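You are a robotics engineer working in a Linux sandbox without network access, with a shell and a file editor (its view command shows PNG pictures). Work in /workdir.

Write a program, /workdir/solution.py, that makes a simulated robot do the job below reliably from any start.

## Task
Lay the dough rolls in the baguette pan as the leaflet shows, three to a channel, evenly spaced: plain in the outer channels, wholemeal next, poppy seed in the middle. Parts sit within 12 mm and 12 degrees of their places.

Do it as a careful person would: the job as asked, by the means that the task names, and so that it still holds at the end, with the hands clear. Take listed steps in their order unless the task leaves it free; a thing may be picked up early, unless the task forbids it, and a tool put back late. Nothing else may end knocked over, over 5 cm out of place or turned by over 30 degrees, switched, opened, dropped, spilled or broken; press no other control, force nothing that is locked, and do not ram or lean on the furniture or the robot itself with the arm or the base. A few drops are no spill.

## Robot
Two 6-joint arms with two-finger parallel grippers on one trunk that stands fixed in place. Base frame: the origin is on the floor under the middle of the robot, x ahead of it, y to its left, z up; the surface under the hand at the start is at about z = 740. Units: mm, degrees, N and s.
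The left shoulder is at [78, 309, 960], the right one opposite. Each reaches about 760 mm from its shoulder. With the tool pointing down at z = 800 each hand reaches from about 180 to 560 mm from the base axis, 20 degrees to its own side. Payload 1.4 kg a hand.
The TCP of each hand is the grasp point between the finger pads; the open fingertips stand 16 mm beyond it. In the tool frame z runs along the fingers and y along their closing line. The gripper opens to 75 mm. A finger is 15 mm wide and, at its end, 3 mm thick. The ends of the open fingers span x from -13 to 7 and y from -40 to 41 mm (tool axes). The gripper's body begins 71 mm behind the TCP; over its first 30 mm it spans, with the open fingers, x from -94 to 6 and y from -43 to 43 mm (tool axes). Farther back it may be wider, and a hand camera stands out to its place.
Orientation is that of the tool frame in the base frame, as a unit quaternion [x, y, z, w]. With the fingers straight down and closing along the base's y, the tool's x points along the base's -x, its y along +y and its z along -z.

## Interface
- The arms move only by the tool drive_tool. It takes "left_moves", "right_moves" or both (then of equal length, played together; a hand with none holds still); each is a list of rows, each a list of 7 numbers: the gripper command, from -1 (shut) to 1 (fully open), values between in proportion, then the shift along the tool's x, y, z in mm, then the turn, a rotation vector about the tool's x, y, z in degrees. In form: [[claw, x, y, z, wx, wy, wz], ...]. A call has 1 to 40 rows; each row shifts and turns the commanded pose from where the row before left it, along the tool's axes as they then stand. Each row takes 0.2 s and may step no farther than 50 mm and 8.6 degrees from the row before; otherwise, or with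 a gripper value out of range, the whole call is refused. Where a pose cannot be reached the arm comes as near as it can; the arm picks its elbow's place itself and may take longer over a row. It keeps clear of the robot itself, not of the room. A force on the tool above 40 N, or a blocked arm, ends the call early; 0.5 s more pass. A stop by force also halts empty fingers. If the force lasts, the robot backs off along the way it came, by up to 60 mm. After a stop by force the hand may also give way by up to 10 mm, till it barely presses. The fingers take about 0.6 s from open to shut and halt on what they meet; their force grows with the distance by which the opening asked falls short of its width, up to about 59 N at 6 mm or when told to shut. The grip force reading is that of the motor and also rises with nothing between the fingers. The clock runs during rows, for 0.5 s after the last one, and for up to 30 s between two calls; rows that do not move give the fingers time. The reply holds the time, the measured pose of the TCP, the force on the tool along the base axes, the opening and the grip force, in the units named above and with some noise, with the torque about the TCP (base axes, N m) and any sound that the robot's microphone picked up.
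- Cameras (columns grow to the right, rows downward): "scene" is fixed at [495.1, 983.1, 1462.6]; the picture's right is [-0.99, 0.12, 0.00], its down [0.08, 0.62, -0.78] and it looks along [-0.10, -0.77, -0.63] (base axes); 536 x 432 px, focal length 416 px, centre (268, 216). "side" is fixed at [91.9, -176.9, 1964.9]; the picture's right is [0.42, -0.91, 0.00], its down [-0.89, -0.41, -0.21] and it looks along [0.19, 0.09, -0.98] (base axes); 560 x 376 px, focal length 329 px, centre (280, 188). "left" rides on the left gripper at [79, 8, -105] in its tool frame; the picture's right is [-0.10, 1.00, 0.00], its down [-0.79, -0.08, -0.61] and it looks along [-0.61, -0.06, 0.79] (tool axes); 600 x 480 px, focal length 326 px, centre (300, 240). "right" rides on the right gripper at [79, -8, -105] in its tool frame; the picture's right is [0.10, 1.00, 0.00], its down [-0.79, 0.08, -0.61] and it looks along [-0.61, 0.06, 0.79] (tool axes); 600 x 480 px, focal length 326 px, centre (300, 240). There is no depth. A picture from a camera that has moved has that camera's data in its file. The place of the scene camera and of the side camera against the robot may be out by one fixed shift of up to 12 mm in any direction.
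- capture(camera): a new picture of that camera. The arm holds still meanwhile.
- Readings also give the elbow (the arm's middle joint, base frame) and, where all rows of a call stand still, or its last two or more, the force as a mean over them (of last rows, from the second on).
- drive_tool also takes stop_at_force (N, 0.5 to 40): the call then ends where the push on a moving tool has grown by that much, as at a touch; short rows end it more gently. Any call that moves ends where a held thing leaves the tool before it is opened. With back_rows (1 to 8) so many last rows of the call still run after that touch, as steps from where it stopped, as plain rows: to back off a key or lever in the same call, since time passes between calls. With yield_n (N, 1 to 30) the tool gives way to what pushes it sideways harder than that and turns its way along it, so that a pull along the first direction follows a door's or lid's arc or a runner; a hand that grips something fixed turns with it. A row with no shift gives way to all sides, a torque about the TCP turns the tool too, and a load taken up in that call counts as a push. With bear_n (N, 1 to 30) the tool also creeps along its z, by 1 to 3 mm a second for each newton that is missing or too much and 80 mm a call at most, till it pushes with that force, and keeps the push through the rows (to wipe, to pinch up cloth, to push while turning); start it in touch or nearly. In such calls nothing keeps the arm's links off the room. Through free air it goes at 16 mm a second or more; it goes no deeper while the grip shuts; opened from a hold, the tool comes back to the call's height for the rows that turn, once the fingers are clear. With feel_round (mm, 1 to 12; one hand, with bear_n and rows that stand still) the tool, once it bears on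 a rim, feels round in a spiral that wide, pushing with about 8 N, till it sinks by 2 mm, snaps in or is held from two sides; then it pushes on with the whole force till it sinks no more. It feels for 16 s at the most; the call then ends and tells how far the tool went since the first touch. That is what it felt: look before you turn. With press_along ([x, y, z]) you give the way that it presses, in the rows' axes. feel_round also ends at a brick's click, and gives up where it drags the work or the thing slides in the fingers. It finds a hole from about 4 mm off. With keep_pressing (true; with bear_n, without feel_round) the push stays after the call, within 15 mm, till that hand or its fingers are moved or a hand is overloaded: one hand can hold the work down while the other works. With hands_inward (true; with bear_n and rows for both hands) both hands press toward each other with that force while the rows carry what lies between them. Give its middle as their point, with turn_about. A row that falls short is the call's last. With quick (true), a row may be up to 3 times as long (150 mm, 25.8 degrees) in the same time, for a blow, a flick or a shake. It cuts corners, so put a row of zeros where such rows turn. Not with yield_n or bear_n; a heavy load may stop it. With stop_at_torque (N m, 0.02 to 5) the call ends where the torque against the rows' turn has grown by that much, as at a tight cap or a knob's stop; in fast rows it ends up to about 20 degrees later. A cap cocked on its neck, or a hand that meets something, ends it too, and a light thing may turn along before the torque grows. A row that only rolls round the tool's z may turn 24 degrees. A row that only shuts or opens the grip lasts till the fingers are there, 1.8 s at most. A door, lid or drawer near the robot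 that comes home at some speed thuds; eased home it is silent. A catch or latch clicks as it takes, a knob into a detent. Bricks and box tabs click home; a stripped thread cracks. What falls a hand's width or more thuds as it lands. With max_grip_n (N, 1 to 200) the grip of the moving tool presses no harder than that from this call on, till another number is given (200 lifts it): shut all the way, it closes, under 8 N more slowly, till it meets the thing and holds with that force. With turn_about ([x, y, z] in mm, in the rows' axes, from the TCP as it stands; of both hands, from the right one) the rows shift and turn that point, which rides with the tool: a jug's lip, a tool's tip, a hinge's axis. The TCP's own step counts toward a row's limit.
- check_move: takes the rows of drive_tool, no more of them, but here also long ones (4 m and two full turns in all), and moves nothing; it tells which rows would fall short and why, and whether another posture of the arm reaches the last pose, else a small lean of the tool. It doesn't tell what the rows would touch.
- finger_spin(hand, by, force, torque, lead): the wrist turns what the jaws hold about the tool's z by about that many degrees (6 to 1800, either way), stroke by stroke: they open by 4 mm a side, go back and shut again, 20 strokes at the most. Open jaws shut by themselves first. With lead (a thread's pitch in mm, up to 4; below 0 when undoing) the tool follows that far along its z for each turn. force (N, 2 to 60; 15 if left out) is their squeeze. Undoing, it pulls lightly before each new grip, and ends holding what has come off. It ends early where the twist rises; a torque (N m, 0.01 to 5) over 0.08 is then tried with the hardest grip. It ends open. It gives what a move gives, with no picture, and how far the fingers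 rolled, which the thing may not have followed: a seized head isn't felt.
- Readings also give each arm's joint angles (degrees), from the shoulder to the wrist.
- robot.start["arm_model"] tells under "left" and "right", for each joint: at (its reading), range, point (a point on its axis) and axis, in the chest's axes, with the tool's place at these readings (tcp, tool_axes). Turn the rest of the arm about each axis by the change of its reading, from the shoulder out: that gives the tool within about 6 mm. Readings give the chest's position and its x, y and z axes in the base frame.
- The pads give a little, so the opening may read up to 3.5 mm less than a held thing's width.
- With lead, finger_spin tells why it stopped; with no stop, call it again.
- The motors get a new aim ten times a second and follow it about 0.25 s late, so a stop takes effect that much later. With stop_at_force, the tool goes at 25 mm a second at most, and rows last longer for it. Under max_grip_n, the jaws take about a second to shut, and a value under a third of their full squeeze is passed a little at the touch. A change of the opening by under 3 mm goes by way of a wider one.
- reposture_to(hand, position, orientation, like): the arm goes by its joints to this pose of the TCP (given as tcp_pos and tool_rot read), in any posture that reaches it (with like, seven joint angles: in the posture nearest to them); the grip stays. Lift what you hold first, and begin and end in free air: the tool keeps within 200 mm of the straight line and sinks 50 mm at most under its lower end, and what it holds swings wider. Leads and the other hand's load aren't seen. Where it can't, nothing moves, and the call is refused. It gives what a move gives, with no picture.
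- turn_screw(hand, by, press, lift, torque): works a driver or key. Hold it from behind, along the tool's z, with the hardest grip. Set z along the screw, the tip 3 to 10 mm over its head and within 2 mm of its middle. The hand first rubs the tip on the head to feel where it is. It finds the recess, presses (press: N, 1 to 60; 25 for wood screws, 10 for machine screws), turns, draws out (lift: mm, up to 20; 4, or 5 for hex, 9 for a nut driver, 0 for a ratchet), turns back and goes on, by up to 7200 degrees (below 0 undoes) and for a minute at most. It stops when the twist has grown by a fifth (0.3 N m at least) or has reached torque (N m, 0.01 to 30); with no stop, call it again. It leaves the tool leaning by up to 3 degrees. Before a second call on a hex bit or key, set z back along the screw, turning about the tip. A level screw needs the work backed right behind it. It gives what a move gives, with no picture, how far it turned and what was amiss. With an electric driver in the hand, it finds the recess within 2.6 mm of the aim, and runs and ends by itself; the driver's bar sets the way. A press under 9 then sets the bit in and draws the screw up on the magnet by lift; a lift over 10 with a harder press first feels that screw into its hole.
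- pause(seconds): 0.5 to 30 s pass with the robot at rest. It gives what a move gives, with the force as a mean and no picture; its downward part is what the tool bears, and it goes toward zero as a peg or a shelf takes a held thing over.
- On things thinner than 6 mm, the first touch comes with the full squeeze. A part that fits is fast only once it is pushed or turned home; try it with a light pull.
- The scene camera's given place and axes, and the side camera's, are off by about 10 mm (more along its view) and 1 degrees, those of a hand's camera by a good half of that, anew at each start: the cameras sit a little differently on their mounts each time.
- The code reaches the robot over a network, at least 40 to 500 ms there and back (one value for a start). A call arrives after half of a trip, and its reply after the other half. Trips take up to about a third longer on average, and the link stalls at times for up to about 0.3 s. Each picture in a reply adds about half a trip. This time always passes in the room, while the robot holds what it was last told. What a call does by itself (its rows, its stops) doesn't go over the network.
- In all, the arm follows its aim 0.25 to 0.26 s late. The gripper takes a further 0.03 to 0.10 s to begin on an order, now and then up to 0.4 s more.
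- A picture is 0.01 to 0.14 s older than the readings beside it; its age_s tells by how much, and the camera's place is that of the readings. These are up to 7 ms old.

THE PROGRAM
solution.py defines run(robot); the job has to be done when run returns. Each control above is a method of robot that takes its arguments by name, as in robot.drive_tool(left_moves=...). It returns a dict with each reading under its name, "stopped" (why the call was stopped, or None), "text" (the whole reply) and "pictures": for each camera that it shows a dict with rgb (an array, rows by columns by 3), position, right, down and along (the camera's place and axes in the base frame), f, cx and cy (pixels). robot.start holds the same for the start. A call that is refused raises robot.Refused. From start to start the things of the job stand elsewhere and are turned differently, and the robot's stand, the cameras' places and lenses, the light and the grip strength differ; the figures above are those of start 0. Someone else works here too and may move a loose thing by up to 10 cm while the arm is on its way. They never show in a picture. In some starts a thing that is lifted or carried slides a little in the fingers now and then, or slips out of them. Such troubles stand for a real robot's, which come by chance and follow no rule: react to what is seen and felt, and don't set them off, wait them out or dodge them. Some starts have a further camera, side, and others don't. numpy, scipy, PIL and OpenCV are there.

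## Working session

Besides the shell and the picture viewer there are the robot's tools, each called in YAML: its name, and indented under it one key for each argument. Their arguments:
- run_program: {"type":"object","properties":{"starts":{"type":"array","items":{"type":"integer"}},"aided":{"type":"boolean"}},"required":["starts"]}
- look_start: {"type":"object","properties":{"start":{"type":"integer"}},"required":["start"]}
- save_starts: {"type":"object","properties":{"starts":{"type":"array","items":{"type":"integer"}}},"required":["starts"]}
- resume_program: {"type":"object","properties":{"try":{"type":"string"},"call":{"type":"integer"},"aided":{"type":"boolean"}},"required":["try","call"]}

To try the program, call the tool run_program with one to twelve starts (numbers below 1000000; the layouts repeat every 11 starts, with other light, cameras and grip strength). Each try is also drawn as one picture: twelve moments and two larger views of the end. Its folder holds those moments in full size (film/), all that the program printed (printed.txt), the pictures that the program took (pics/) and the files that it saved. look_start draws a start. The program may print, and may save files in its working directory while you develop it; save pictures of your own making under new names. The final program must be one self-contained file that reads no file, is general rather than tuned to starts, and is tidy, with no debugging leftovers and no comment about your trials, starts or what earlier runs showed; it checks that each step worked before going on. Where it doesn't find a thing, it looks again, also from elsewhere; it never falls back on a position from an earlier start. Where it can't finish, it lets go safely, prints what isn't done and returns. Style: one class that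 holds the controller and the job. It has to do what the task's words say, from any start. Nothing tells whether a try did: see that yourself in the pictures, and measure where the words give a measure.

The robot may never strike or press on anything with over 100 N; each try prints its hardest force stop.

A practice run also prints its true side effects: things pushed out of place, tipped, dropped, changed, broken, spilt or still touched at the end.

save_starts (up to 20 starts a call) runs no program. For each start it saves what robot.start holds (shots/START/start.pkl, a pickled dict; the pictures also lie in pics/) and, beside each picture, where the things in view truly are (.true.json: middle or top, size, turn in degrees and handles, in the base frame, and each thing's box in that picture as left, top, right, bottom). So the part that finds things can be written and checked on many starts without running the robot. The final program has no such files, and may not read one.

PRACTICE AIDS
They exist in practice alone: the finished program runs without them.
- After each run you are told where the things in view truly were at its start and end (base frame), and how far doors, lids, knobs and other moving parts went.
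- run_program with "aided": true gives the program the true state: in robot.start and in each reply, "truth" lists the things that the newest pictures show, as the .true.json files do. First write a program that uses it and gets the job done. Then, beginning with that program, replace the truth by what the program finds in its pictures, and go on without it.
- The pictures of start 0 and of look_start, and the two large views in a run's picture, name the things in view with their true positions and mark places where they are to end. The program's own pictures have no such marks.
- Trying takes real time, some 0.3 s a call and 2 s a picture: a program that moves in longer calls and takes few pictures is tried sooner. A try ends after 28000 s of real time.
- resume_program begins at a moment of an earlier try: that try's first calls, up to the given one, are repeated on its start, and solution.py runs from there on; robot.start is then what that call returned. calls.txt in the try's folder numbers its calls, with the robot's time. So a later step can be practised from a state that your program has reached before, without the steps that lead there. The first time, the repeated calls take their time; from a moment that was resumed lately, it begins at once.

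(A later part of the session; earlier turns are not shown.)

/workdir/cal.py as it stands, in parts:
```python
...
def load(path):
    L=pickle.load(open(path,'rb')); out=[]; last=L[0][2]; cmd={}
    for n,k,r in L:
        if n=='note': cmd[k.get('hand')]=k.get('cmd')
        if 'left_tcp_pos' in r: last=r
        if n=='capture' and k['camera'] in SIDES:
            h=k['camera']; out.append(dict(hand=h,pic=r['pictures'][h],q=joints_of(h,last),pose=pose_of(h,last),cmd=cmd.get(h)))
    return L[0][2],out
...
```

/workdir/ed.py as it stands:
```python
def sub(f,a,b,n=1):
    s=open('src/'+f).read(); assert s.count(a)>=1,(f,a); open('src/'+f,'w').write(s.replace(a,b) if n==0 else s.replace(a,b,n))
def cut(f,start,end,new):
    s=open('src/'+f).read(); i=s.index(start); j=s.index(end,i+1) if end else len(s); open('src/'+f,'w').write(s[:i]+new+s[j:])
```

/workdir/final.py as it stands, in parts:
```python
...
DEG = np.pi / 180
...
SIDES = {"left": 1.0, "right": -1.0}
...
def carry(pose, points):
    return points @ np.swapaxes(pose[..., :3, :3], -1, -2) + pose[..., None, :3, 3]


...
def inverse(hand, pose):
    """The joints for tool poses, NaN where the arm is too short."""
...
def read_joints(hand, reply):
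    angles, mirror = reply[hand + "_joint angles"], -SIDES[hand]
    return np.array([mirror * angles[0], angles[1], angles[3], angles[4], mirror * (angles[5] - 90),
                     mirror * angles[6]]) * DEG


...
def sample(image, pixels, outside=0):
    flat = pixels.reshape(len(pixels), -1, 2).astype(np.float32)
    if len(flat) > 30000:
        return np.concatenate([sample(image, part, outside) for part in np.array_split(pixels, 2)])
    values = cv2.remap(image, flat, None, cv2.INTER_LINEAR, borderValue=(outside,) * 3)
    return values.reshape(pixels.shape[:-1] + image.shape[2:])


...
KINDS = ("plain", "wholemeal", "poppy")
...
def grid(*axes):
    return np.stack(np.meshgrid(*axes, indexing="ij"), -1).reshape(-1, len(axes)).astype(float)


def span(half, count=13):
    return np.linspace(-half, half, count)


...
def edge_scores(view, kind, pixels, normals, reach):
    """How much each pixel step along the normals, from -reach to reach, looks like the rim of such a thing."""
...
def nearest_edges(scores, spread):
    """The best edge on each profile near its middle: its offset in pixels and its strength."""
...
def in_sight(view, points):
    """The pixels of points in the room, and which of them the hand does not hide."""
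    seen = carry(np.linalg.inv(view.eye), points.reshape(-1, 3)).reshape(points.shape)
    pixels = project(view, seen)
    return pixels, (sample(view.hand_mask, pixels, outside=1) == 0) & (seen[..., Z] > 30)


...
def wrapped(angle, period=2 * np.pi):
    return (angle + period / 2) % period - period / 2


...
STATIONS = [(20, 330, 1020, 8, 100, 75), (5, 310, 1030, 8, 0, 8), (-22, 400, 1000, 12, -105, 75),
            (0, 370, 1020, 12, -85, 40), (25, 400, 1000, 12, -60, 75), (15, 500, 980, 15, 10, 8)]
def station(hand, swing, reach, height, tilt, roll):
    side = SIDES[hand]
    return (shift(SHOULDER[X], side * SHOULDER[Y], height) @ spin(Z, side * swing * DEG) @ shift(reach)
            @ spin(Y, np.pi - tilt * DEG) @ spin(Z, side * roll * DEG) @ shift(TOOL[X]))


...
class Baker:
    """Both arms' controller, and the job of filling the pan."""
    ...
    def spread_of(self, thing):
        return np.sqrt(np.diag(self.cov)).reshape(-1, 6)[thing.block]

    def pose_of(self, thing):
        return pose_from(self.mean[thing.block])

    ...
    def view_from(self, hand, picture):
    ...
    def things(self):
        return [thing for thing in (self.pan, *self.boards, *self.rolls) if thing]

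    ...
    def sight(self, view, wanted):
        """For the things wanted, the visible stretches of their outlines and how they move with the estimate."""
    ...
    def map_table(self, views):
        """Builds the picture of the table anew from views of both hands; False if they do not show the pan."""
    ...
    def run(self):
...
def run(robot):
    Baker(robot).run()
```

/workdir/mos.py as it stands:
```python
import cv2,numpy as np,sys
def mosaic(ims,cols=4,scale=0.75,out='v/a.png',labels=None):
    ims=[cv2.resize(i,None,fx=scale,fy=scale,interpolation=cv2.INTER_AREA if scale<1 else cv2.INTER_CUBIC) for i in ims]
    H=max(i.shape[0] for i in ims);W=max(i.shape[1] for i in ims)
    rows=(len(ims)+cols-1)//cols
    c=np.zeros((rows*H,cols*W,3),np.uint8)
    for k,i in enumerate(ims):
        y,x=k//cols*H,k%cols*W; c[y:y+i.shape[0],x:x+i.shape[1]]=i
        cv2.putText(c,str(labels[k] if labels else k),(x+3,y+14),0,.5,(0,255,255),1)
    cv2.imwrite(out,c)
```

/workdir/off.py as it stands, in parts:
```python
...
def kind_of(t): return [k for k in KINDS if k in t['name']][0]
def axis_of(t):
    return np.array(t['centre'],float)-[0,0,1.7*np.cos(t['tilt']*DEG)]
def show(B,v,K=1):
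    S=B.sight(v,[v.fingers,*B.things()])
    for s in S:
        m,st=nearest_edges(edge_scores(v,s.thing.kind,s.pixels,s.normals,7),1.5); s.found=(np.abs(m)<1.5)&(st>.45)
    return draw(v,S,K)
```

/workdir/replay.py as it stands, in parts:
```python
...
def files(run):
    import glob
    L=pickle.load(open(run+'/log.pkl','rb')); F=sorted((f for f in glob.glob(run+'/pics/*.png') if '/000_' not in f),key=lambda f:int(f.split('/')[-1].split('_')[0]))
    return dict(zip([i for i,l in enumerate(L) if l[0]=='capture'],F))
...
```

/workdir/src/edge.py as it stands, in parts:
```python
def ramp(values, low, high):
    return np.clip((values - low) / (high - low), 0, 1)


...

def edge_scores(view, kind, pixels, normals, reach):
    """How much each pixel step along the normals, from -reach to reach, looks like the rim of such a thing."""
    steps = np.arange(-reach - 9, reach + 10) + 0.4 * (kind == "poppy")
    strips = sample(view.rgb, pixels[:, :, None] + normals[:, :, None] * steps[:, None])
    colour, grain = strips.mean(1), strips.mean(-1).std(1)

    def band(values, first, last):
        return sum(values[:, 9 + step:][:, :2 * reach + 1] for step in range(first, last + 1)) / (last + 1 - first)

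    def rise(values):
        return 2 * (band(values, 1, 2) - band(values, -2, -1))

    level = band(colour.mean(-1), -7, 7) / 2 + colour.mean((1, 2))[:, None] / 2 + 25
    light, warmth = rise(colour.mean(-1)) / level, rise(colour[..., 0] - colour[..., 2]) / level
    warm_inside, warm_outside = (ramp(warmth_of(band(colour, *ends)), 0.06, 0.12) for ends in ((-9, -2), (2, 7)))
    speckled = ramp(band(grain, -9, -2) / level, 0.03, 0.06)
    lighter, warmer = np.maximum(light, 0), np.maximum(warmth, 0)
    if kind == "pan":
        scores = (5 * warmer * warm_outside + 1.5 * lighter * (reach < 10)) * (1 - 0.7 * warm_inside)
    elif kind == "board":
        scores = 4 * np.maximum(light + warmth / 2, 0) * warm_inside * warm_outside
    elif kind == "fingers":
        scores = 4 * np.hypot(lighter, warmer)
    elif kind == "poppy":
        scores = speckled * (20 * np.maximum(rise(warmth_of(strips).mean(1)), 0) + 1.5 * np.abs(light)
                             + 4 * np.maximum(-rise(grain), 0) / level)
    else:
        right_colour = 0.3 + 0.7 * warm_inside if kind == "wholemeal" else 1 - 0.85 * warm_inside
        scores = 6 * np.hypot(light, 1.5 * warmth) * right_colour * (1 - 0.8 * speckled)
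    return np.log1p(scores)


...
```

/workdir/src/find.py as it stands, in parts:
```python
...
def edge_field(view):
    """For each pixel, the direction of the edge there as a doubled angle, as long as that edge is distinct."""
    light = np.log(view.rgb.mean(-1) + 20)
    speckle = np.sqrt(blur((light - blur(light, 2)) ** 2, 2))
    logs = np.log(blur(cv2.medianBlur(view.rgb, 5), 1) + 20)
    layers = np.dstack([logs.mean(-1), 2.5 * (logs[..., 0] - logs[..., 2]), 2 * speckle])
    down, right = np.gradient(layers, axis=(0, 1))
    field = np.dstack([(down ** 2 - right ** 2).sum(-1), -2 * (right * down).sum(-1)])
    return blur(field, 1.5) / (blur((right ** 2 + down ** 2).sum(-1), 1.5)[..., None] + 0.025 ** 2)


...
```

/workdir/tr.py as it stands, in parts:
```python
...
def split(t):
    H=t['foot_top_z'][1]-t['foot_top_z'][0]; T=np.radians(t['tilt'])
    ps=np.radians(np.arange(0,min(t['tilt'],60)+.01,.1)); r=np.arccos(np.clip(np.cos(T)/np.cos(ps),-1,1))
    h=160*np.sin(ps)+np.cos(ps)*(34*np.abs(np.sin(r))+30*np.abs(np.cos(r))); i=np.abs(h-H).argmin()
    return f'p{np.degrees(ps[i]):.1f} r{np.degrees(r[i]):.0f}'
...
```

```bash
cd /workdir && cat > ev2.py <<'EOF'
import pickle,sys,numpy as np
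TILTS=np.arange(-180,180,4)
for f in sys.argv[1:]:
    O=pickle.load(open(f,'rb')); print(f,len(O))
    up=[o for o in O if o['T']<=4]
    for kind in ('plain','wholemeal','poppy'):
        for lo,hi in ((0,25),(25,40),(40,55),(55,90)):
            S=[o for o in up if o['kind']==kind and lo<=abs(np.degrees(np.arctan2(o['eye'][1],o['eye'][2])))<hi]
            if not S: continue
            def at(t): return np.array([o['e'][np.abs((TILTS*np.sign(o['eye'][1])-t+180)%360-180).argmin()] for o in S])
            e0=at(0); print(kind[:2],lo,hi,len(S),' '.join(f"{t}:{np.mean(at(t)-e0):+.1f}±{np.std(at(t)-e0):.1f}" for t in (180,32,-32,68,-68,144,-144)))
EOF
python3 ev2.py ev_018_start0.pkl ev_018_start5.pkl
```

```text
ev_018_start0.pkl 33
pl 0 25 11 180:+0.0±0.0 32:-2.3±1.2 -32:-0.6±0.5 68:-5.9±0.2 -68:-4.3±2.0 144:-0.7±0.6 -144:-3.1±1.2
pl 25 40 1 180:+0.0±0.0 32:-3.2±0.0 -32:-1.9±0.0 68:-5.9±0.0 -68:-0.0±0.0 144:-1.8±0.0 -144:-5.7±0.0
wh 0 25 11 180:-0.0±0.0 32:-3.1±1.3 -32:-0.2±0.3 68:-5.9±0.1 -68:-4.4±1.6 144:-0.2±0.4 -144:-4.0±1.3
wh 25 40 1 180:-0.0±0.0 32:-4.9±0.0 -32:+0.2±0.0 68:-5.6±0.0 -68:+0.2±0.0 144:+0.2±0.0 -144:-5.4±0.0
po 0 25 5 180:-0.0±0.0 32:-0.4±0.3 -32:-0.0±0.1 68:-3.4±1.8 -68:-1.3±0.9 144:-0.1±0.1 -144:-0.5±0.4
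po 25 40 1 180:-0.0±0.0 32:-1.1±0.0 -32:+0.1±0.0 68:-5.8±0.0 -68:-0.3±0.0 144:+0.1±0.0 -144:-1.7±0.0
po 40 55 1 180:-0.0±0.0 32:-1.5±0.0 -32:-0.6±0.0 68:-2.0±0.0 -68:-0.2±0.0 144:-0.6±0.0 -144:-3.2±0.0
ev_018_start5.pkl 199
pl 0 25 47 180:-0.0±0.0 32:-4.0±1.5 -32:-0.5±0.6 68:-5.9±0.1 -68:-5.2±1.2 144:-0.8±0.8 -144:-4.7±1.3
pl 25 40 24 180:+0.0±0.0 32:-5.5±0.9 -32:-2.9±1.6 68:-5.8±0.2 -68:-0.7±1.0 144:-2.8±1.7 -144:-5.7±0.4
pl 40 55 2 180:-0.0±0.0 32:-6.0±0.0 -32:-5.0±0.2 68:-6.0±0.0 -68:-2.3±0.3 144:-5.1±0.1 -144:-6.0±0.0
wh 0 25 54 180:+0.0±0.0 32:-3.2±1.4 -32:-0.9±0.7 68:-5.8±0.4 -68:-5.4±1.1 144:-1.5±1.1 -144:-4.2±1.3
wh 25 40 30 180:+0.0±0.0 32:-5.5±0.6 -32:-3.9±1.5 68:-5.6±0.3 -68:-0.9±1.0 144:-3.9±1.6 -144:-5.6±0.4
wh 40 55 5 180:-0.0±0.0 32:-5.3±0.4 -32:-4.8±0.6 68:-5.3±0.4 -68:-3.6±1.2 144:-4.9±0.5 -144:-5.3±0.4
po 0 25 11 180:+0.0±0.0 32:-1.9±1.6 -32:-0.1±0.1 68:-5.1±1.2 -68:-1.7±0.8 144:-0.1±0.2 -144:-2.7±2.1
po 25 40 18 180:-0.0±0.0 32:-2.8±1.0 -32:-0.4±0.3 68:-5.6±0.3 -68:-0.1±0.1 144:-0.4±0.3 -144:-5.3±0.7
po 40 55 7 180:+0.0±0.0 32:-3.9±1.2 -32:-1.0±0.5 68:-2.9±0.7 -68:-0.7±0.3 144:-1.2±0.5 -144:-5.5±1.2
```

```bash
cd /workdir && cat > ev3.py <<'EOF'
import pickle,sys,numpy as np
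TILTS=np.arange(-180,180,4)
for f in sys.argv[1:]:
    for o in pickle.load(open(f,'rb')):
        if o['T']<=25: continue
        at=lambda t:o['e'][np.abs((TILTS-t+180)%360-180).argmin()]
        T=o['T']; print(o['call'],o['kind'][:2],np.round(o['c']),T,'view%4.0f r%3.0f'%(np.degrees(np.arctan2(o['eye'][1],o['eye'][2])),np.linalg.norm(o['eye'])),'sh%.1f'%o['share'],'yaw%.0f'%np.degrees(o['m'][3]),'best',TILTS[o['e'].argmax()],' '.join(f'{t}:{at(t):.1f}' for t in (0,T,T-180,-T,180-T)))
EOF
python3 ev3.py ev_018_start0.pkl ev_018_start5.pkl; grep -n "wh\[7[0-9][0-9]\. *[34][0-9][0-9]" runs/018_start5/trace.txt | cut -c1-200 | head -30
```

```text
31 wh [727. 319. 756.] 31 view  44 r314 sh0.6 yaw73 best -16 0:-0.4 31:-4.3 -149:-5.7 -31:-0.3 149:-0.3
40 wh [727. 319. 756.] 31 view  45 r312 sh0.8 yaw73 best 60 0:-1.3 31:-0.8 -149:-2.3 -31:-3.8 149:-3.8
33 wh [742. 440. 756.] 31 view  26 r318 sh1.0 yaw99 best -100 0:-5.8 31:-3.0 -149:-2.4 -31:-6.0 149:-6.0
2:  40.5 c26 p12 STUDY wh[742. 430. 759.] y103 p1 t-0(0.34) |err[ -0.3 -10.3   4. ] y6 T31 (0s)
3:  59.5 c29 p13   forget wh[740. 431. 759.] y102 p1 t-0(0.34) |err[-2.2 -9.   4.3] y5 T31
7:  62.6 c31 p14 STUDY wh[739. 447. 756.] y99 p-0 t0(0.34) |err[-3.4  6.5  1.2] y2 T31 (0s)
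88: 253.5 c158 p51 STUDY wh[739. 447. 755.] y98 p2 t-100(0.39) |err[-3.   7.1  0. ] y1 T31 (0s)
89: 256.9 c160 p52   forget wh[739. 447. 755.] y98 p2 t-100(0.39) |err[-3.2  7.1  0.5] y1 T31
```

```bash
cd /workdir && cat see.py m.py; python3 see.py 018_start5 29 31 33 160 2>&1 | tail -5
```

```text
"""see.py RUN CALL... : replays and draws what the looks at these calls matched"""
from replay import *
import numpy as np
from mos import mosaic
def draw(v,sights,K=1):
    im=np.clip((v.rgb[...,::-1]/255)**.8*255,0,255).astype(np.uint8); im=cv2.resize(im,None,fx=K,fy=K).copy()
    for s in sights:
        for p,ok in zip(s.pixels[:,2],s.found): cv2.circle(im,tuple(np.round((p+.5)*K-.5).astype(int).tolist()),1,(0,255,0) if ok else (0,0,255),-1)
    return im
if __name__=='__main__':
    run='runs/'+sys.argv[1]; calls=[int(a) for a in sys.argv[2:]]; ims={}
    G={}; exec(compile(open(run+'/solution.py').read(),'sol','exec'),G); look=G['Baker'].look
    def spy(B,*a,**k):
        v=look(B,*a,**k); c=len(B.robot.log)-1
        if c in calls: ims[c]=draw(v,v.sights)
        return v
    G['Baker'].look=spy
    if 'exp' not in G: G['Baker'].run=lambda B:(B.survey() and B.fill_pan())
    try: G['run'](Replay(run,max(calls)))
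    except Done: pass
    mosaic(list(ims.values()),cols=3 if len(ims)>4 else 2,scale=1 if len(ims)<5 else .85,labels=list(ims))
import sys,glob,cv2,numpy as np
from mos import mosaic
run=sys.argv[1]; calls=[int(a) for a in sys.argv[2:]]
from replay import files
F=files('runs/'+run); ims=[cv2.imread(F[c]) for c in calls]
ims=[np.clip((i/255)**.75*270,0,255).astype(np.uint8) for i in ims]
mosaic(ims,cols=min(3,len(ims)) if len(ims)!=4 else 2,scale=1 if len(ims)<5 else .75,labels=calls)
```

View /workdir/v/a.png

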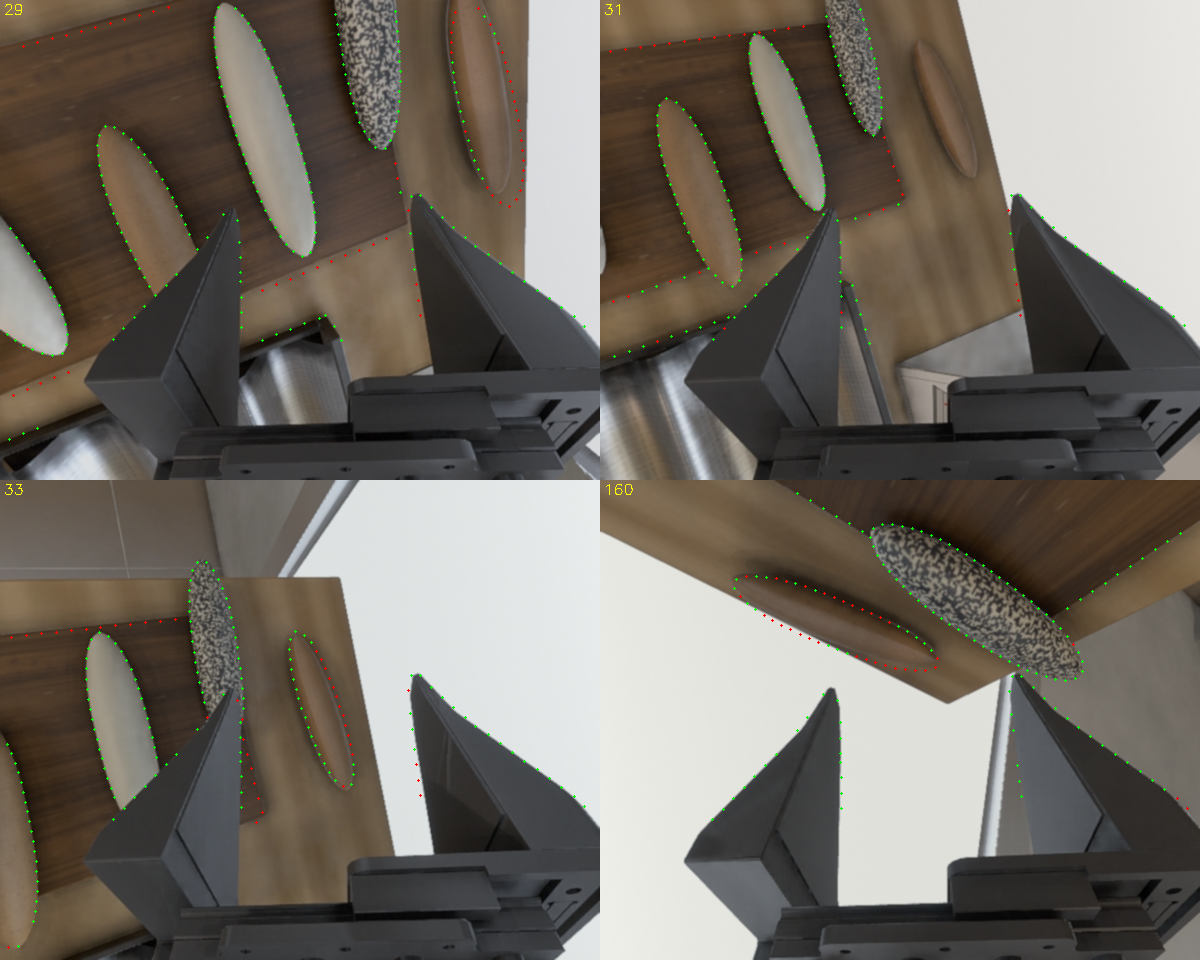

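```bash
cd /workdir && cat > z.py <<'EOF'
"""z.py RUN call:x0,y0,w,h ... zoomed crops"""
import sys,cv2,numpy as np
from replay import files
F=files('runs/'+sys.argv[1]); out=[]
for a in sys.argv[2:]:
    c,b=a.split(':'); x,y,w,h=map(int,b.split(',')); i=cv2.imread(F[int(c)])[y:y+h,x:x+w]
    i=np.clip((i/255)**.7*330,0,255).astype(np.uint8); k=520/h; out.append(cv2.resize(i,None,fx=k,fy=k,interpolation=cv2.INTER_CUBIC)[:519])
cv2.imwrite('v/a.png',np.hstack(out))
EOF
python3 z.py 018_start5 29:420,0,120,220 31:290,20,110,180 33:270,130,110,200 160:110,40,260,200
```

```text
(no output)
```

View /workdir/v/a.png

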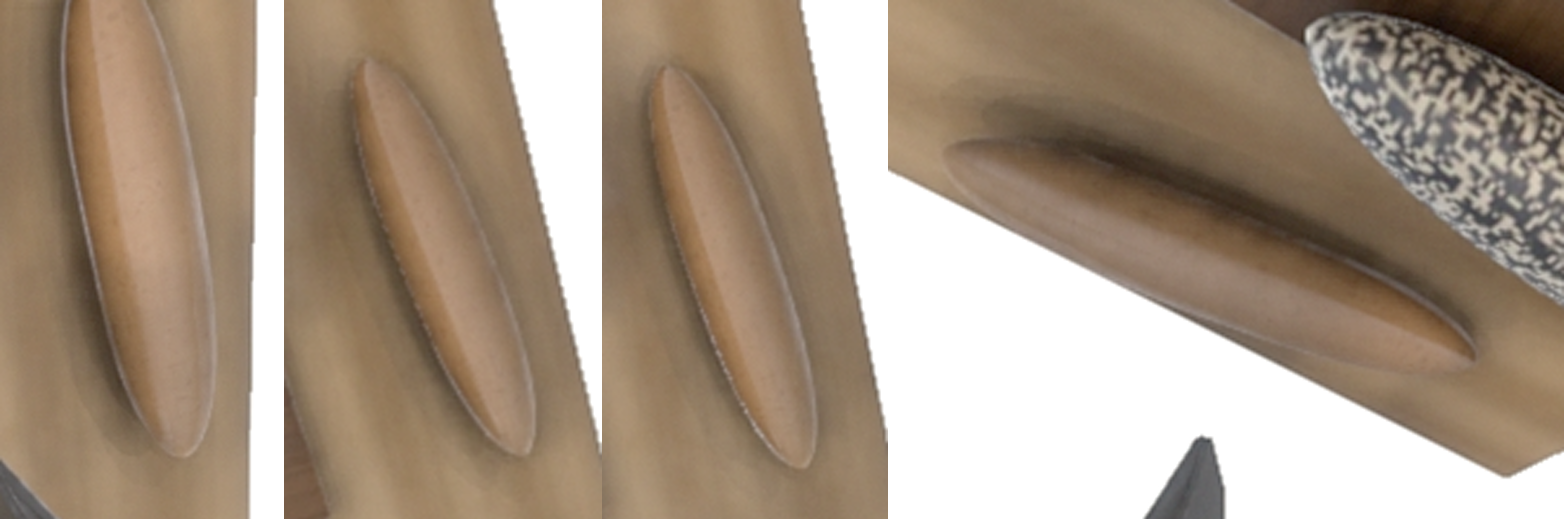

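```bash
cd /workdir && cat > z2.py <<'EOF'
import sys,cv2,numpy as np
from replay import files
rows=[[],[]]
for a in sys.argv[1:]:
    r,c,b=a.split(':'); F=files('runs/'+r); x,y,w,h=map(int,b.split(',')); i=cv2.imread(F[int(c)])[y:y+h,x:x+w].astype(np.float32)
    i=cv2.GaussianBlur(i,(0,0),0.8); B,G,R=np.moveaxis(i,-1,0); k=330/h
    red=(R-2*G+B)/(R+G+B+20)*3
    rows[0].append(cv2.resize(np.clip((i/255)**.7*330,0,255).astype(np.uint8),None,fx=k,fy=k)[:329])
    rows[1].append(cv2.resize(np.dstack([np.clip(100+red*700,0,255).astype(np.uint8)]*3),None,fx=k,fy=k)[:329])
cv2.imwrite('v/a.png',np.vstack([np.hstack(r) for r in rows]))
EOF
python3 z2.py 018_start5:29:200,0,340,260 018_start5:160:110,40,260,200 018_start0:31:0,0,600,300
```

```text
(no output)
```

View /workdir/v/a.png

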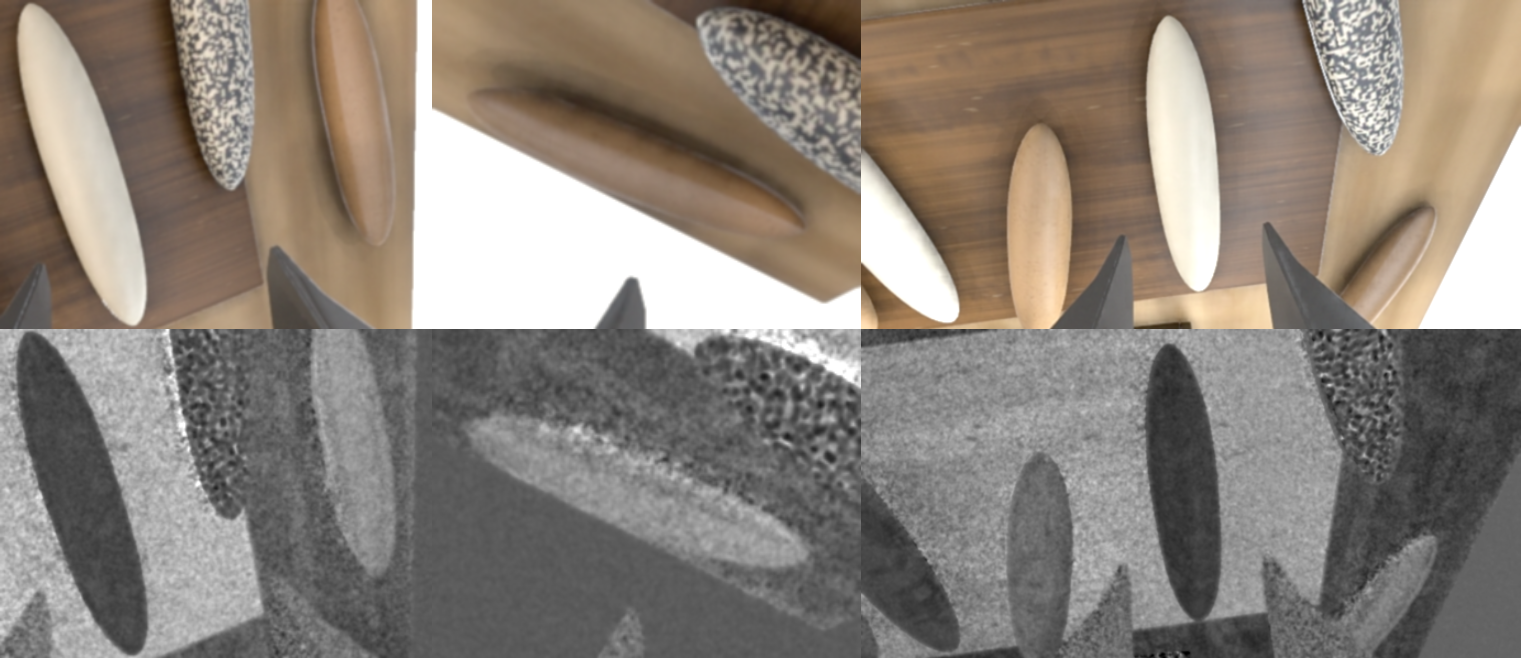

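```bash
cd /workdir && cp -r src old/src4 && cat ed.py; head -50 t_s.py; ls -la eyes.pkl bench.pkl; for r in runs/01[1-8]*; do echo -n "$r $(ls $r/pics/*.png | wc -l); "; done
```

```text
def sub(f,a,b,n=1):
    s=open('src/'+f).read(); assert s.count(a)>=1,(f,a); open('src/'+f,'w').write(s.replace(a,b) if n==0 else s.replace(a,b,n))
def cut(f,start,end,new):
    s=open('src/'+f).read(); i=s.index(start); j=s.index(end,i+1) if end else len(s); open('src/'+f,'w').write(s[:i]+new+s[j:])
import pickle,numpy as np
np.set_printoptions(precision=2,suppress=True,linewidth=150)
S=np.array(pickle.load(open('stats0.pkl','rb'))+pickle.load(open('stats6.pkl','rb')),float)
for k in range(3):
  for t in (1,0):
    for g in (1,0):
        m=(S[:,2]==k)&(S[:,0]==t)&(S[:,1]==g)
        if m.sum() and (t or g): print('kind',k,'true',t,'good',g,m.sum(),*np.percentile(S[m][:,[3,4,5,8,9]],[5,50,95],axis=0).T)
-rw-r--r-- 1 agent agent 702796986 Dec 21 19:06 bench.pkl
-rw-r--r-- 1 agent agent     48041 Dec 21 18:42 eyes.pkl
runs/011_start7 21; runs/012_start3 23; runs/013_start3 4; runs/014_start0 35; runs/014_start1 34; runs/014_start10 35; runs/014_start2 35; runs/014_start3 35; runs/014_start5 35; runs/014_start6 35; runs/014_start8 34; runs/014_start9 35; runs/015_start4 313; runs/016_start4 75; runs/017_start0 48; runs/018_start0 225; runs/018_start5 225; 
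```

```bash
cd /workdir && cat off.py; cat t_p.py | head -40
```

```text
import pickle,sys,time,glob,os
os.environ['OMP_NUM_THREADS']=os.environ['OPENBLAS_NUM_THREADS']='1'
exec(''.join(open(f'src/{f}.py').read() for f in open('src/order').read().split()))
from mos import mosaic
np.set_printoptions(precision=1,suppress=True,linewidth=190)
def shots(run):
    L=pickle.load(open(run+'/log.pkl','rb')); B=Baker(SimpleNamespace(start=L[0][2])); out=[]; note=None
    for n,k,r in L:
        if 'left_tcp_pos' in r: B.reply=r
        if n=='note': note=k
        if n=='capture' and k['camera'] in SIDES:
            v=B.view_from(k['camera'],r['pictures'][k['camera']]); v.note=note; v.reply=B.reply; out.append(v)
    return B,out
def draw(v,sights,K=1):
    im=np.clip((v.rgb[...,::-1]/255)**.75*270,0,255).astype(np.uint8); im=cv2.resize(im,None,fx=K,fy=K).copy()
    for s in sights:
        for p,ok in zip(s.pixels[:,2],s.found): cv2.circle(im,tuple(np.round((p+.5)*K-.5).astype(int).tolist()),1,(0,255,0) if ok else (0,0,255),-1)
    return im
def kind_of(t): return [k for k in KINDS if k in t['name']][0]
def axis_of(t):
    return np.array(t['centre'],float)-[0,0,1.7*np.cos(t['tilt']*DEG)]
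def show(B,v,K=1):
    S=B.sight(v,[v.fingers,*B.things()])
    for s in S:
        m,st=nearest_edges(edge_scores(v,s.thing.kind,s.pixels,s.normals,7),1.5); s.found=(np.abs(m)<1.5)&(st>.45)
    return draw(v,S,K)
exec(open('off.py').read())
BO={0:((61,429.5,2.8),(48.6,-431,-3.9)),1:((52,457.5,-5),(48,-435,1.7)),10:((37,419,-.9),(51.5,-440.5,.8)),2:((73.6,461.5,-3.5),(33.4,-467,-2)),3:((34.5,465,.5),(67,-443,-4.9)),5:((45,443,3.4),(40,-429,-1.8)),6:((72,464,2),(53,-416,.7)),8:((54,436,-2.2),(48,-466,-3.5)),9:((39.5,442.6,.1),(49.6,-427.7,-1.7))}
def world(n):
    st=pickle.load(open(f'shots/{n}/start.pkl','rb')); B=Baker(SimpleNamespace(start=st))
    T=pickle.load(open(f'runs/014_start{n}/log.pkl','rb'))[0][2]['truth']; px,py=[t for t in T if 'pan' in t['name']][0]['centre'][:2]
    B.pan=B.new_thing('pan',[px,py,740,0,0,0],np.ones(6)); B.boards=[B.new_thing('board',[px+b[0],py+b[1],740,b[2]*DEG,0,0],np.ones(6)) for b in BO[n]]
    for t in T:
        if 'roll' in t['name']:
            x,y,z=axis_of(t); z2,p,e=resting(B.heights(),x,y,t['yaw']*DEG); tilt=t['tilt']*DEG*(t['tilt']>20)
            B.rolls.append(B.new_thing(kind_of(t),[x,y,z if tilt else z2,t['yaw']*DEG,p,tilt],np.ones(6),tries=0,looks=0,doubted=False,belief=tilt_prior(tilt,2*DEG,.01)))
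    return B
def told(B,p):
    T=B.level_pose(p.roll)@p.grip
    return f"{p.roll.kind[:2]}{B.mean[p.roll.block,:2].round()}>{p.place.number if p.place else 'B'} c{p.cost:.0f} s{p.grip[0,3]:.0f} l{np.arcsin(T[2,1])/DEG:.0f} p{np.arcsin(T[2,0])/DEG:.0f} d{p.depth:.0f} g{p.gap:.0f}"
if __name__=='__main__':
  for n in map(int,sys.argv[1:]):
    B=world(n); out=[]; t0=time.time(); order=[]
    for i in range(24):
        p=B.next_step()
        if not p: break
        p.roll.tries+=1
        if p.cost>9 or not p.place: out.append(told(B,p))
        if p.place: B.mean[p.roll.block]=values_of(p.place.pose); order.append(p.place.channel)
        else:
            T,C=B.targets_for(p.hand,p.roll,None,p.grip[None]); B.mean[p.roll.block]=values_of(T[C[0].argmin()])*[1,1,0,1,0,0]+[0,0,765.3,0,0,0]
        p.roll.belief=tilt_prior(0,2*DEG,.01)
    r,pl=B.still_to_do(); print(n,round(time.time()-t0),''.join(map(str,order)),'; '.join(out),'LEFT',[B.mean[x.block,:2].round() for x in r],[x.number for x in pl])
```

```bash
cd /workdir && cat > sv.py <<'EOF'
exec(open('off.py').read())
from replay import files
from multiprocessing import Pool
def load(run):
    L=pickle.load(open(run+'/log.pkl','rb')); B=Baker(SimpleNamespace(start=L[0][2])); C=[]; F=None
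    for i,(n,k,r) in enumerate(L):
        if 'left_tcp_pos' in r: rep=r
        if n=='capture' and k['camera'] in SIDES: C.append((i,k['camera'],rep,r['pictures'][k['camera']]))
    V=[]
    for h in SIDES:
        for *s,gap in STATIONS:
            q=inverse(h,station(h,*s)); i,_,rep,p=min((c for c in C[:40] if c[1]==h),key=lambda c:np.abs(read_joints(h,c[2])-q).max())
            if p['rgb'] is None: F=F or files(run); p=dict(p,rgb=cv2.imread(F[i])[...,::-1].copy())
            B.reply=rep; V.append(B.view_from(h,p))
    T={}
    for l in L[:C[min(len(C),12 if F else 30)-1][0]+1]:
        for t in l[2].get('truth',[]) or []: T[t['name'],*np.round(np.array(t['centre'])/15)]=t
    return B,V,list(T.values())
def one(run):
    B,V,T=load(run); ok=B.map_table(V); R=[t for t in T if 'roll' in t['name']]; E=[]; false=[]; got=set(); col=[]
    for r in B.rolls:
        m=B.mean[r.block]; j=min(range(len(R)),key=lambda j:np.linalg.norm(axis_of(R[j])-m[:3])); e=m[:3]-axis_of(R[j])
        if np.linalg.norm(e)>30 or kind_of(R[j])!=r.kind: false.append((r.kind[:2],m[:2].round()))
        else: got.add(j); E.append((e,R[j],wrapped(m[3]-R[j]['yaw']*DEG,np.pi)/DEG,m))
    A=np.array([[1,0,-(t['centre'][1])/1e3] if a==0 else [0,1,t['centre'][0]/1e3] for e,t,_,_ in E for a in (0,1)]); b=np.array([e[a] for e,_,_,_ in E for a in (0,1)])
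    res=(b-A@np.linalg.lstsq(A,b,rcond=None)[0]).reshape(-1,2)
    fb=[];fw=[]
    for v in V:
        for s in B.sight(v,B.things()):
            m,st=nearest_edges(edge_scores(v,s.thing.kind,s.pixels,s.normals,7),1.5); f=((np.abs(m)<1.5)&(st>.45))
            if s.thing.kind=='board': fb+=list(f)
            if s.thing.kind=='wholemeal' and s.range<450: fw+=list(f)
            if s.thing.kind in KINDS and s.range<450:
                pixels, visible = in_sight(v, carry(B.pose_of(s.thing), grid(span(52, 53), span(6, 7), [0])).reshape(53, 7, 3)); rings = sample(v.rgb, pixels)[visible.all(1)]
                if len(rings)>=15: col.append((KINDS.index(s.thing.kind),*np.median(rings,axis=(0,1)),np.median(v.rgb[v.hand_mask>0]),np.median(v.rgb)))
    out=[f"{t['centre'][0]:.0f},{t['centre'][1]:.0f}:{r.round()}y{y:.0f}" for r,(e,t,y,m) in zip(res,E) if np.linalg.norm(r)>4 or abs(y)>4]
    return f"{run[5:]} n{len(B.rolls)} rms{np.sqrt((res**2).mean()):.1f} board{np.mean(fb):.2f} wh{np.mean(fw):.2f} false{false} missing{[(t['name'][:2],*map(int,t['centre'][:2])) for j,t in enumerate(R) if j not in got]} off{out}",col
if __name__=='__main__':
    runs=sorted(glob.glob('runs/014*'))+['runs/016_start4','runs/018_start0','runs/018_start5']+sys.argv[1:]; C=[]
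    with Pool(2) as p:
        for t,c in p.imap(one,runs): print(t,flush=True); C+=c
    pickle.dump(C,open('col.pkl','wb'))
EOF
time python3 sv.py 2>&1 | cut -c1-330
```

```text
014_start0 n15 rms2.4 board0.70 wh0.98 false[] missing[] off['727,319:[ 4. 12.]y-1']
014_start1 n13 rms0.5 board0.79 wh0.98 false[] missing[('po', 753, 596), ('wh', 726, -346)] off[]
014_start10 n14 rms1.3 board0.69 wh0.98 false[('pl', array([424., 155.]))] missing[('wh', 767, 439), ('po', 763, 244)] off['774,-457:[-6.  1.]y2']
014_start2 n16 rms0.8 board0.64 wh0.99 false[('pl', array([410., -88.]))] missing[] off[]
014_start3 n13 rms1.7 board0.44 wh0.89 false[] missing[('pl', 159, 507), ('wh', 666, 326)] off['683,465:[-2. -4.]y-2', '675,-294:[-6.  2.]y1']
014_start5 n14 rms0.6 board0.38 wh0.98 false[] missing[('wh', 742, 440)] off[]
014_start6 n12 rms3.7 board0.66 wh0.93 false[('wh', array([ 565., -437.]))] missing[('po', 756, 384), ('wh', 200, -530), ('wh', 709, -418), ('wh', 568, -471)] off['266,400:[ 1. -5.]y3', '617,417:[1. 8.]y3', '558,414:[1. 6.]y4', '509,-470:[-4.  5.]y5', '392,-473:[-2. -1.]y4', '333,-469:[-1. -5.]y5', '275,-474:[-1. -8.]y4']
014_start8 n15 rms1.0 board0.66 wh0.99 false[('pl', array([612., 205.]))] missing[('wh', 763, 471)] off[]
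014_start9 n14 rms5.6 board0.48 wh0.96 false[] missing[('po', 716, 366)] off['216,437:[  3. -10.]y2', '333,441:[ 3. -4.]y2', '509,440:[2. 6.]y2', '274,436:[ 3. -7.]y2', '692,491:[ 1. 15.]y2', '284,-431:[ 0. -6.]y2', '555,-404:[-5.  8.]y2', '225,-433:[ 1. -9.]y2', '649,-324:[-12.   8.]y9']
016_start4 n15 rms2.8 board0.77 wh0.97 false[] missing[] off['676,-319:[-10.  10.]y2']
018_start0 n14 rms0.9 board0.65 wh0.98 false[] missing[('wh', 727, 319)] off[]
018_start5 n15 rms2.5 board0.41 wh0.97 false[] missing[] off['742,440:[  1. -13.]y6']
real	1m4.952s
user	2m1.471s
sys	0m3.761s
```

```bash
cd /workdir && python3 - <<'EOF'
from ed import *
sub('edge.py','''def edge_scores(''','''def redness_of(colour):
    return 3 * (colour @ np.float32([1, -2, 1])) / (colour.sum(-1) + 20)


def edge_scores(''')
sub('edge.py','''    lighter, warmer = np.maximum(light, 0), np.maximum(warmth, 0)
''','''    lighter, warmer = np.maximum(light, 0), np.maximum(warmth, 0)
    near_reds, far_reds = (redness_of(band(colour, -last, -first)) - redness_of(band(colour, first, last))
                           for first, last in ((1, 3), (2, 7)))
''')
sub('edge.py','''        scores = 4 * np.maximum(light + warmth / 2, 0) * warm_inside * warm_outside
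''','''        scores = (3 * np.maximum(light + warmth / 2, 0) + 12 * np.maximum(near_reds - 0.01, 0)) * ramp(far_reds, 0, 0.04)
        scores *= warm_inside * warm_outside
''')
cut('edge.py','''    else:
        right_colour''','''    return np.log1p''','''    elif kind == "plain":
        scores = 6 * np.hypot(light, 1.5 * warmth) * (1 - 0.85 * warm_inside) * (1 - 0.8 * speckled)
    else:
        scores = (6 * np.hypot(light, 1.5 * warmth) * (0.35 + 0.65 * ramp(np.abs(far_reds), 0.01, 0.035))
                  + 20 * np.maximum(np.abs(near_reds) - 0.015, 0)) * (0.3 + 0.7 * warm_inside) * (1 - 0.8 * speckled)
''')
sub('find.py','''2.5 * (logs[..., 0] - logs[..., 2]), 2 * speckle])''','''2.5 * (logs[..., 0] - logs[..., 2]), 4 * logs @ [1, -2, 1], 2 * speckle])''')
sub('find.py','''4 * logs @ [1, -2, 1]''','''logs @ np.float32([4, -8, 4])''')
EOF
time python3 sv.py 2>&1 | cut -c1-330; python3 -c "
import pickle,numpy as np
np.set_printoptions(precision=3,suppress=True)
C=np.array(pickle.load(open('col.pkl','rb')))
for k in range(3):
    c=C[C[:,0]==k]; s=c[:,1:4].sum(1)+20; q=[0,1,5,50,95,99,100]
    print(k,len(c),'warm',np.percentile((c[:,1]-c[:,3])/s,q),'\n   red',np.percentile(3*(c[:,1]-2*c[:,2]+c[:,3])/s,q),'\n   bright/med',np.percentile(s/3/c[:,5],q))
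"
```

```text
014_start0 n14 rms0.6 board0.80 wh0.98 false[] missing[('wh', 727, 319)] off[]
014_start1 n13 rms0.6 board0.82 wh0.97 false[] missing[('po', 753, 596), ('wh', 726, -346)] off[]
014_start10 n15 rms6.0 board0.84 wh0.98 false[('pl', array([554.,  78.])), ('po', array([ 750., -437.]))] missing[('po', 763, 244), ('po', 774, -457)] off['440,369:[ 5. -0.]y2', '241,423:[  2. -11.]y2', '323,364:[ 5. -7.]y2', '382,367:[ 4. -3.]y3', '583,349:[5. 7.]y2', '669,421:[ 4. 11.]y3', '767,439:[-7. 12.]y7', '576,-476:[-4.
014_start2 n15 rms1.0 board0.90 wh1.00 false[] missing[] off['739,366:[-4.  0.]y-2']
014_start3 n13 rms1.5 board0.74 wh0.95 false[] missing[('pl', 159, 507), ('wh', 666, 326)] off['683,465:[-3. -3.]y-1', '675,-294:[-5.  2.]y1']
014_start5 n15 rms1.3 board0.75 wh0.98 false[] missing[] off['742,440:[ 0. -6.]y5']
014_start6 n13 rms2.4 board0.82 wh0.98 false[] missing[('po', 756, 384), ('wh', 200, -530)] off['709,-418:[-11.   1.]y4']
014_start8 n16 rms1.2 board0.83 wh0.98 false[('pl', array([355.,  93.]))] missing[] off['763,471:[-1. -0.]y5', '702,-423:[-5.  1.]y-2']
014_start9 n14 rms6.3 board0.64 wh0.97 false[] missing[('po', 716, 366)] off['216,437:[  3. -11.]y2', '333,441:[ 3. -5.]y3', '509,440:[3. 6.]y2', '274,436:[ 4. -8.]y2', '692,491:[ 1. 16.]y2', '284,-431:[ 0. -7.]y3', '555,-404:[-6.  9.]y2', '343,-428:[-1. -4.]y2', '225,-433:[  1. -11.]y2', '649,-324:[-13.   9.]y9']
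016_start4 n14 rms2.4 board0.85 wh0.97 false[] missing[('po', 706, 468)] off['676,-319:[-9.  7.]y2']
018_start0 n14 rms0.8 board0.79 wh0.98 false[] missing[('wh', 727, 319)] off[]
018_start5 n14 rms0.6 board0.69 wh0.98 false[] missing[('wh', 742, 440)] off[]
0 200 warm [0.021 0.03  0.038 0.053 0.084 0.093 0.097] 
   red [-0.104 -0.094 -0.08  -0.059 -0.04  -0.031  0.008] 
   bright/med [0.912 1.314 1.455 2.1   2.876 3.232 3.452]
1 178 warm [0.105 0.121 0.151 0.196 0.215 0.224 0.234] 
   red [-0.068 -0.054 -0.029  0.013  0.053  0.079  0.081] 
   bright/med [0.783 0.815 0.916 1.28  1.802 1.932 1.958]
2 87 warm [0.015 0.016 0.018 0.033 0.058 0.068 0.075] 
   red [-0.071 -0.071 -0.064 -0.042 -0.025 -0.02  -0.015] 
   bright/med [0.853 0.884 1.002 1.392 1.923 2.208 2.299]
real	1m5.069s
user	2m2.225s
sys	0m3.924s
```

```bash
cd /workdir && cat > sv2.py <<'EOF'
exec(open('sv.py').read().split("if __name__")[0])
B,V,T=load('runs/'+sys.argv[1]); c=B.constrain
def spy(t,e,v,s,base=None):
    if base: print('pans',B.mean[base.block,[0,1,3]]*[1,1,1/DEG],B.mean[t.block,[0,1,3]]*[1,1,1/DEG],'sd',B.spread_of(t)[[0,1,3]]*[1,1,1/DEG],[x['centre'] for x in T if 'pan' in x['name']])
    c(t,e,v,s,base)
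B.constrain=spy; B.map_table(V); print(B.mean[B.pan.block,[0,1,3]]*[1,1,1/DEG]); 
for h in SIDES: print(h,B.mean[B.arms[h].blocks[0]]/DEG,B.mean[B.arms[h].blocks[1]]/DEG,B.mean[B.arms[h].blocks[3]]*np.r_[1,1,1,[1/DEG]*3])
mosaic([show(B,V[int(i)]) for i in sys.argv[2:]],cols=3,scale=.8,labels=sys.argv[2:])
EOF
python3 sv2.py 014_start9 2 3 5 8 9 11
```

```text
pans [386.4  -4.7  -0.1] [415.4  -4.9   0.1] sd [7.2 6.5 1.1] [[380.0, -5.0, 757.0]]
[401.9   4.9   2.3]
left [ 1.2 -0.2 -0.8 -0.7 -1.5 -2.8] [ 0.   0.1 -0.1  0.1 -0.   0. ] [ 1.7 -1.3 -1.8  0.1  0.3  0.2]
right [ 1.8 -0.7  2.2  1.7  0.4 -1.2] [ 0.  -0.3  0.4  0.2 -0.   0. ] [-4.3  3.7  6.9  0.1 -0.  -0. ]
```

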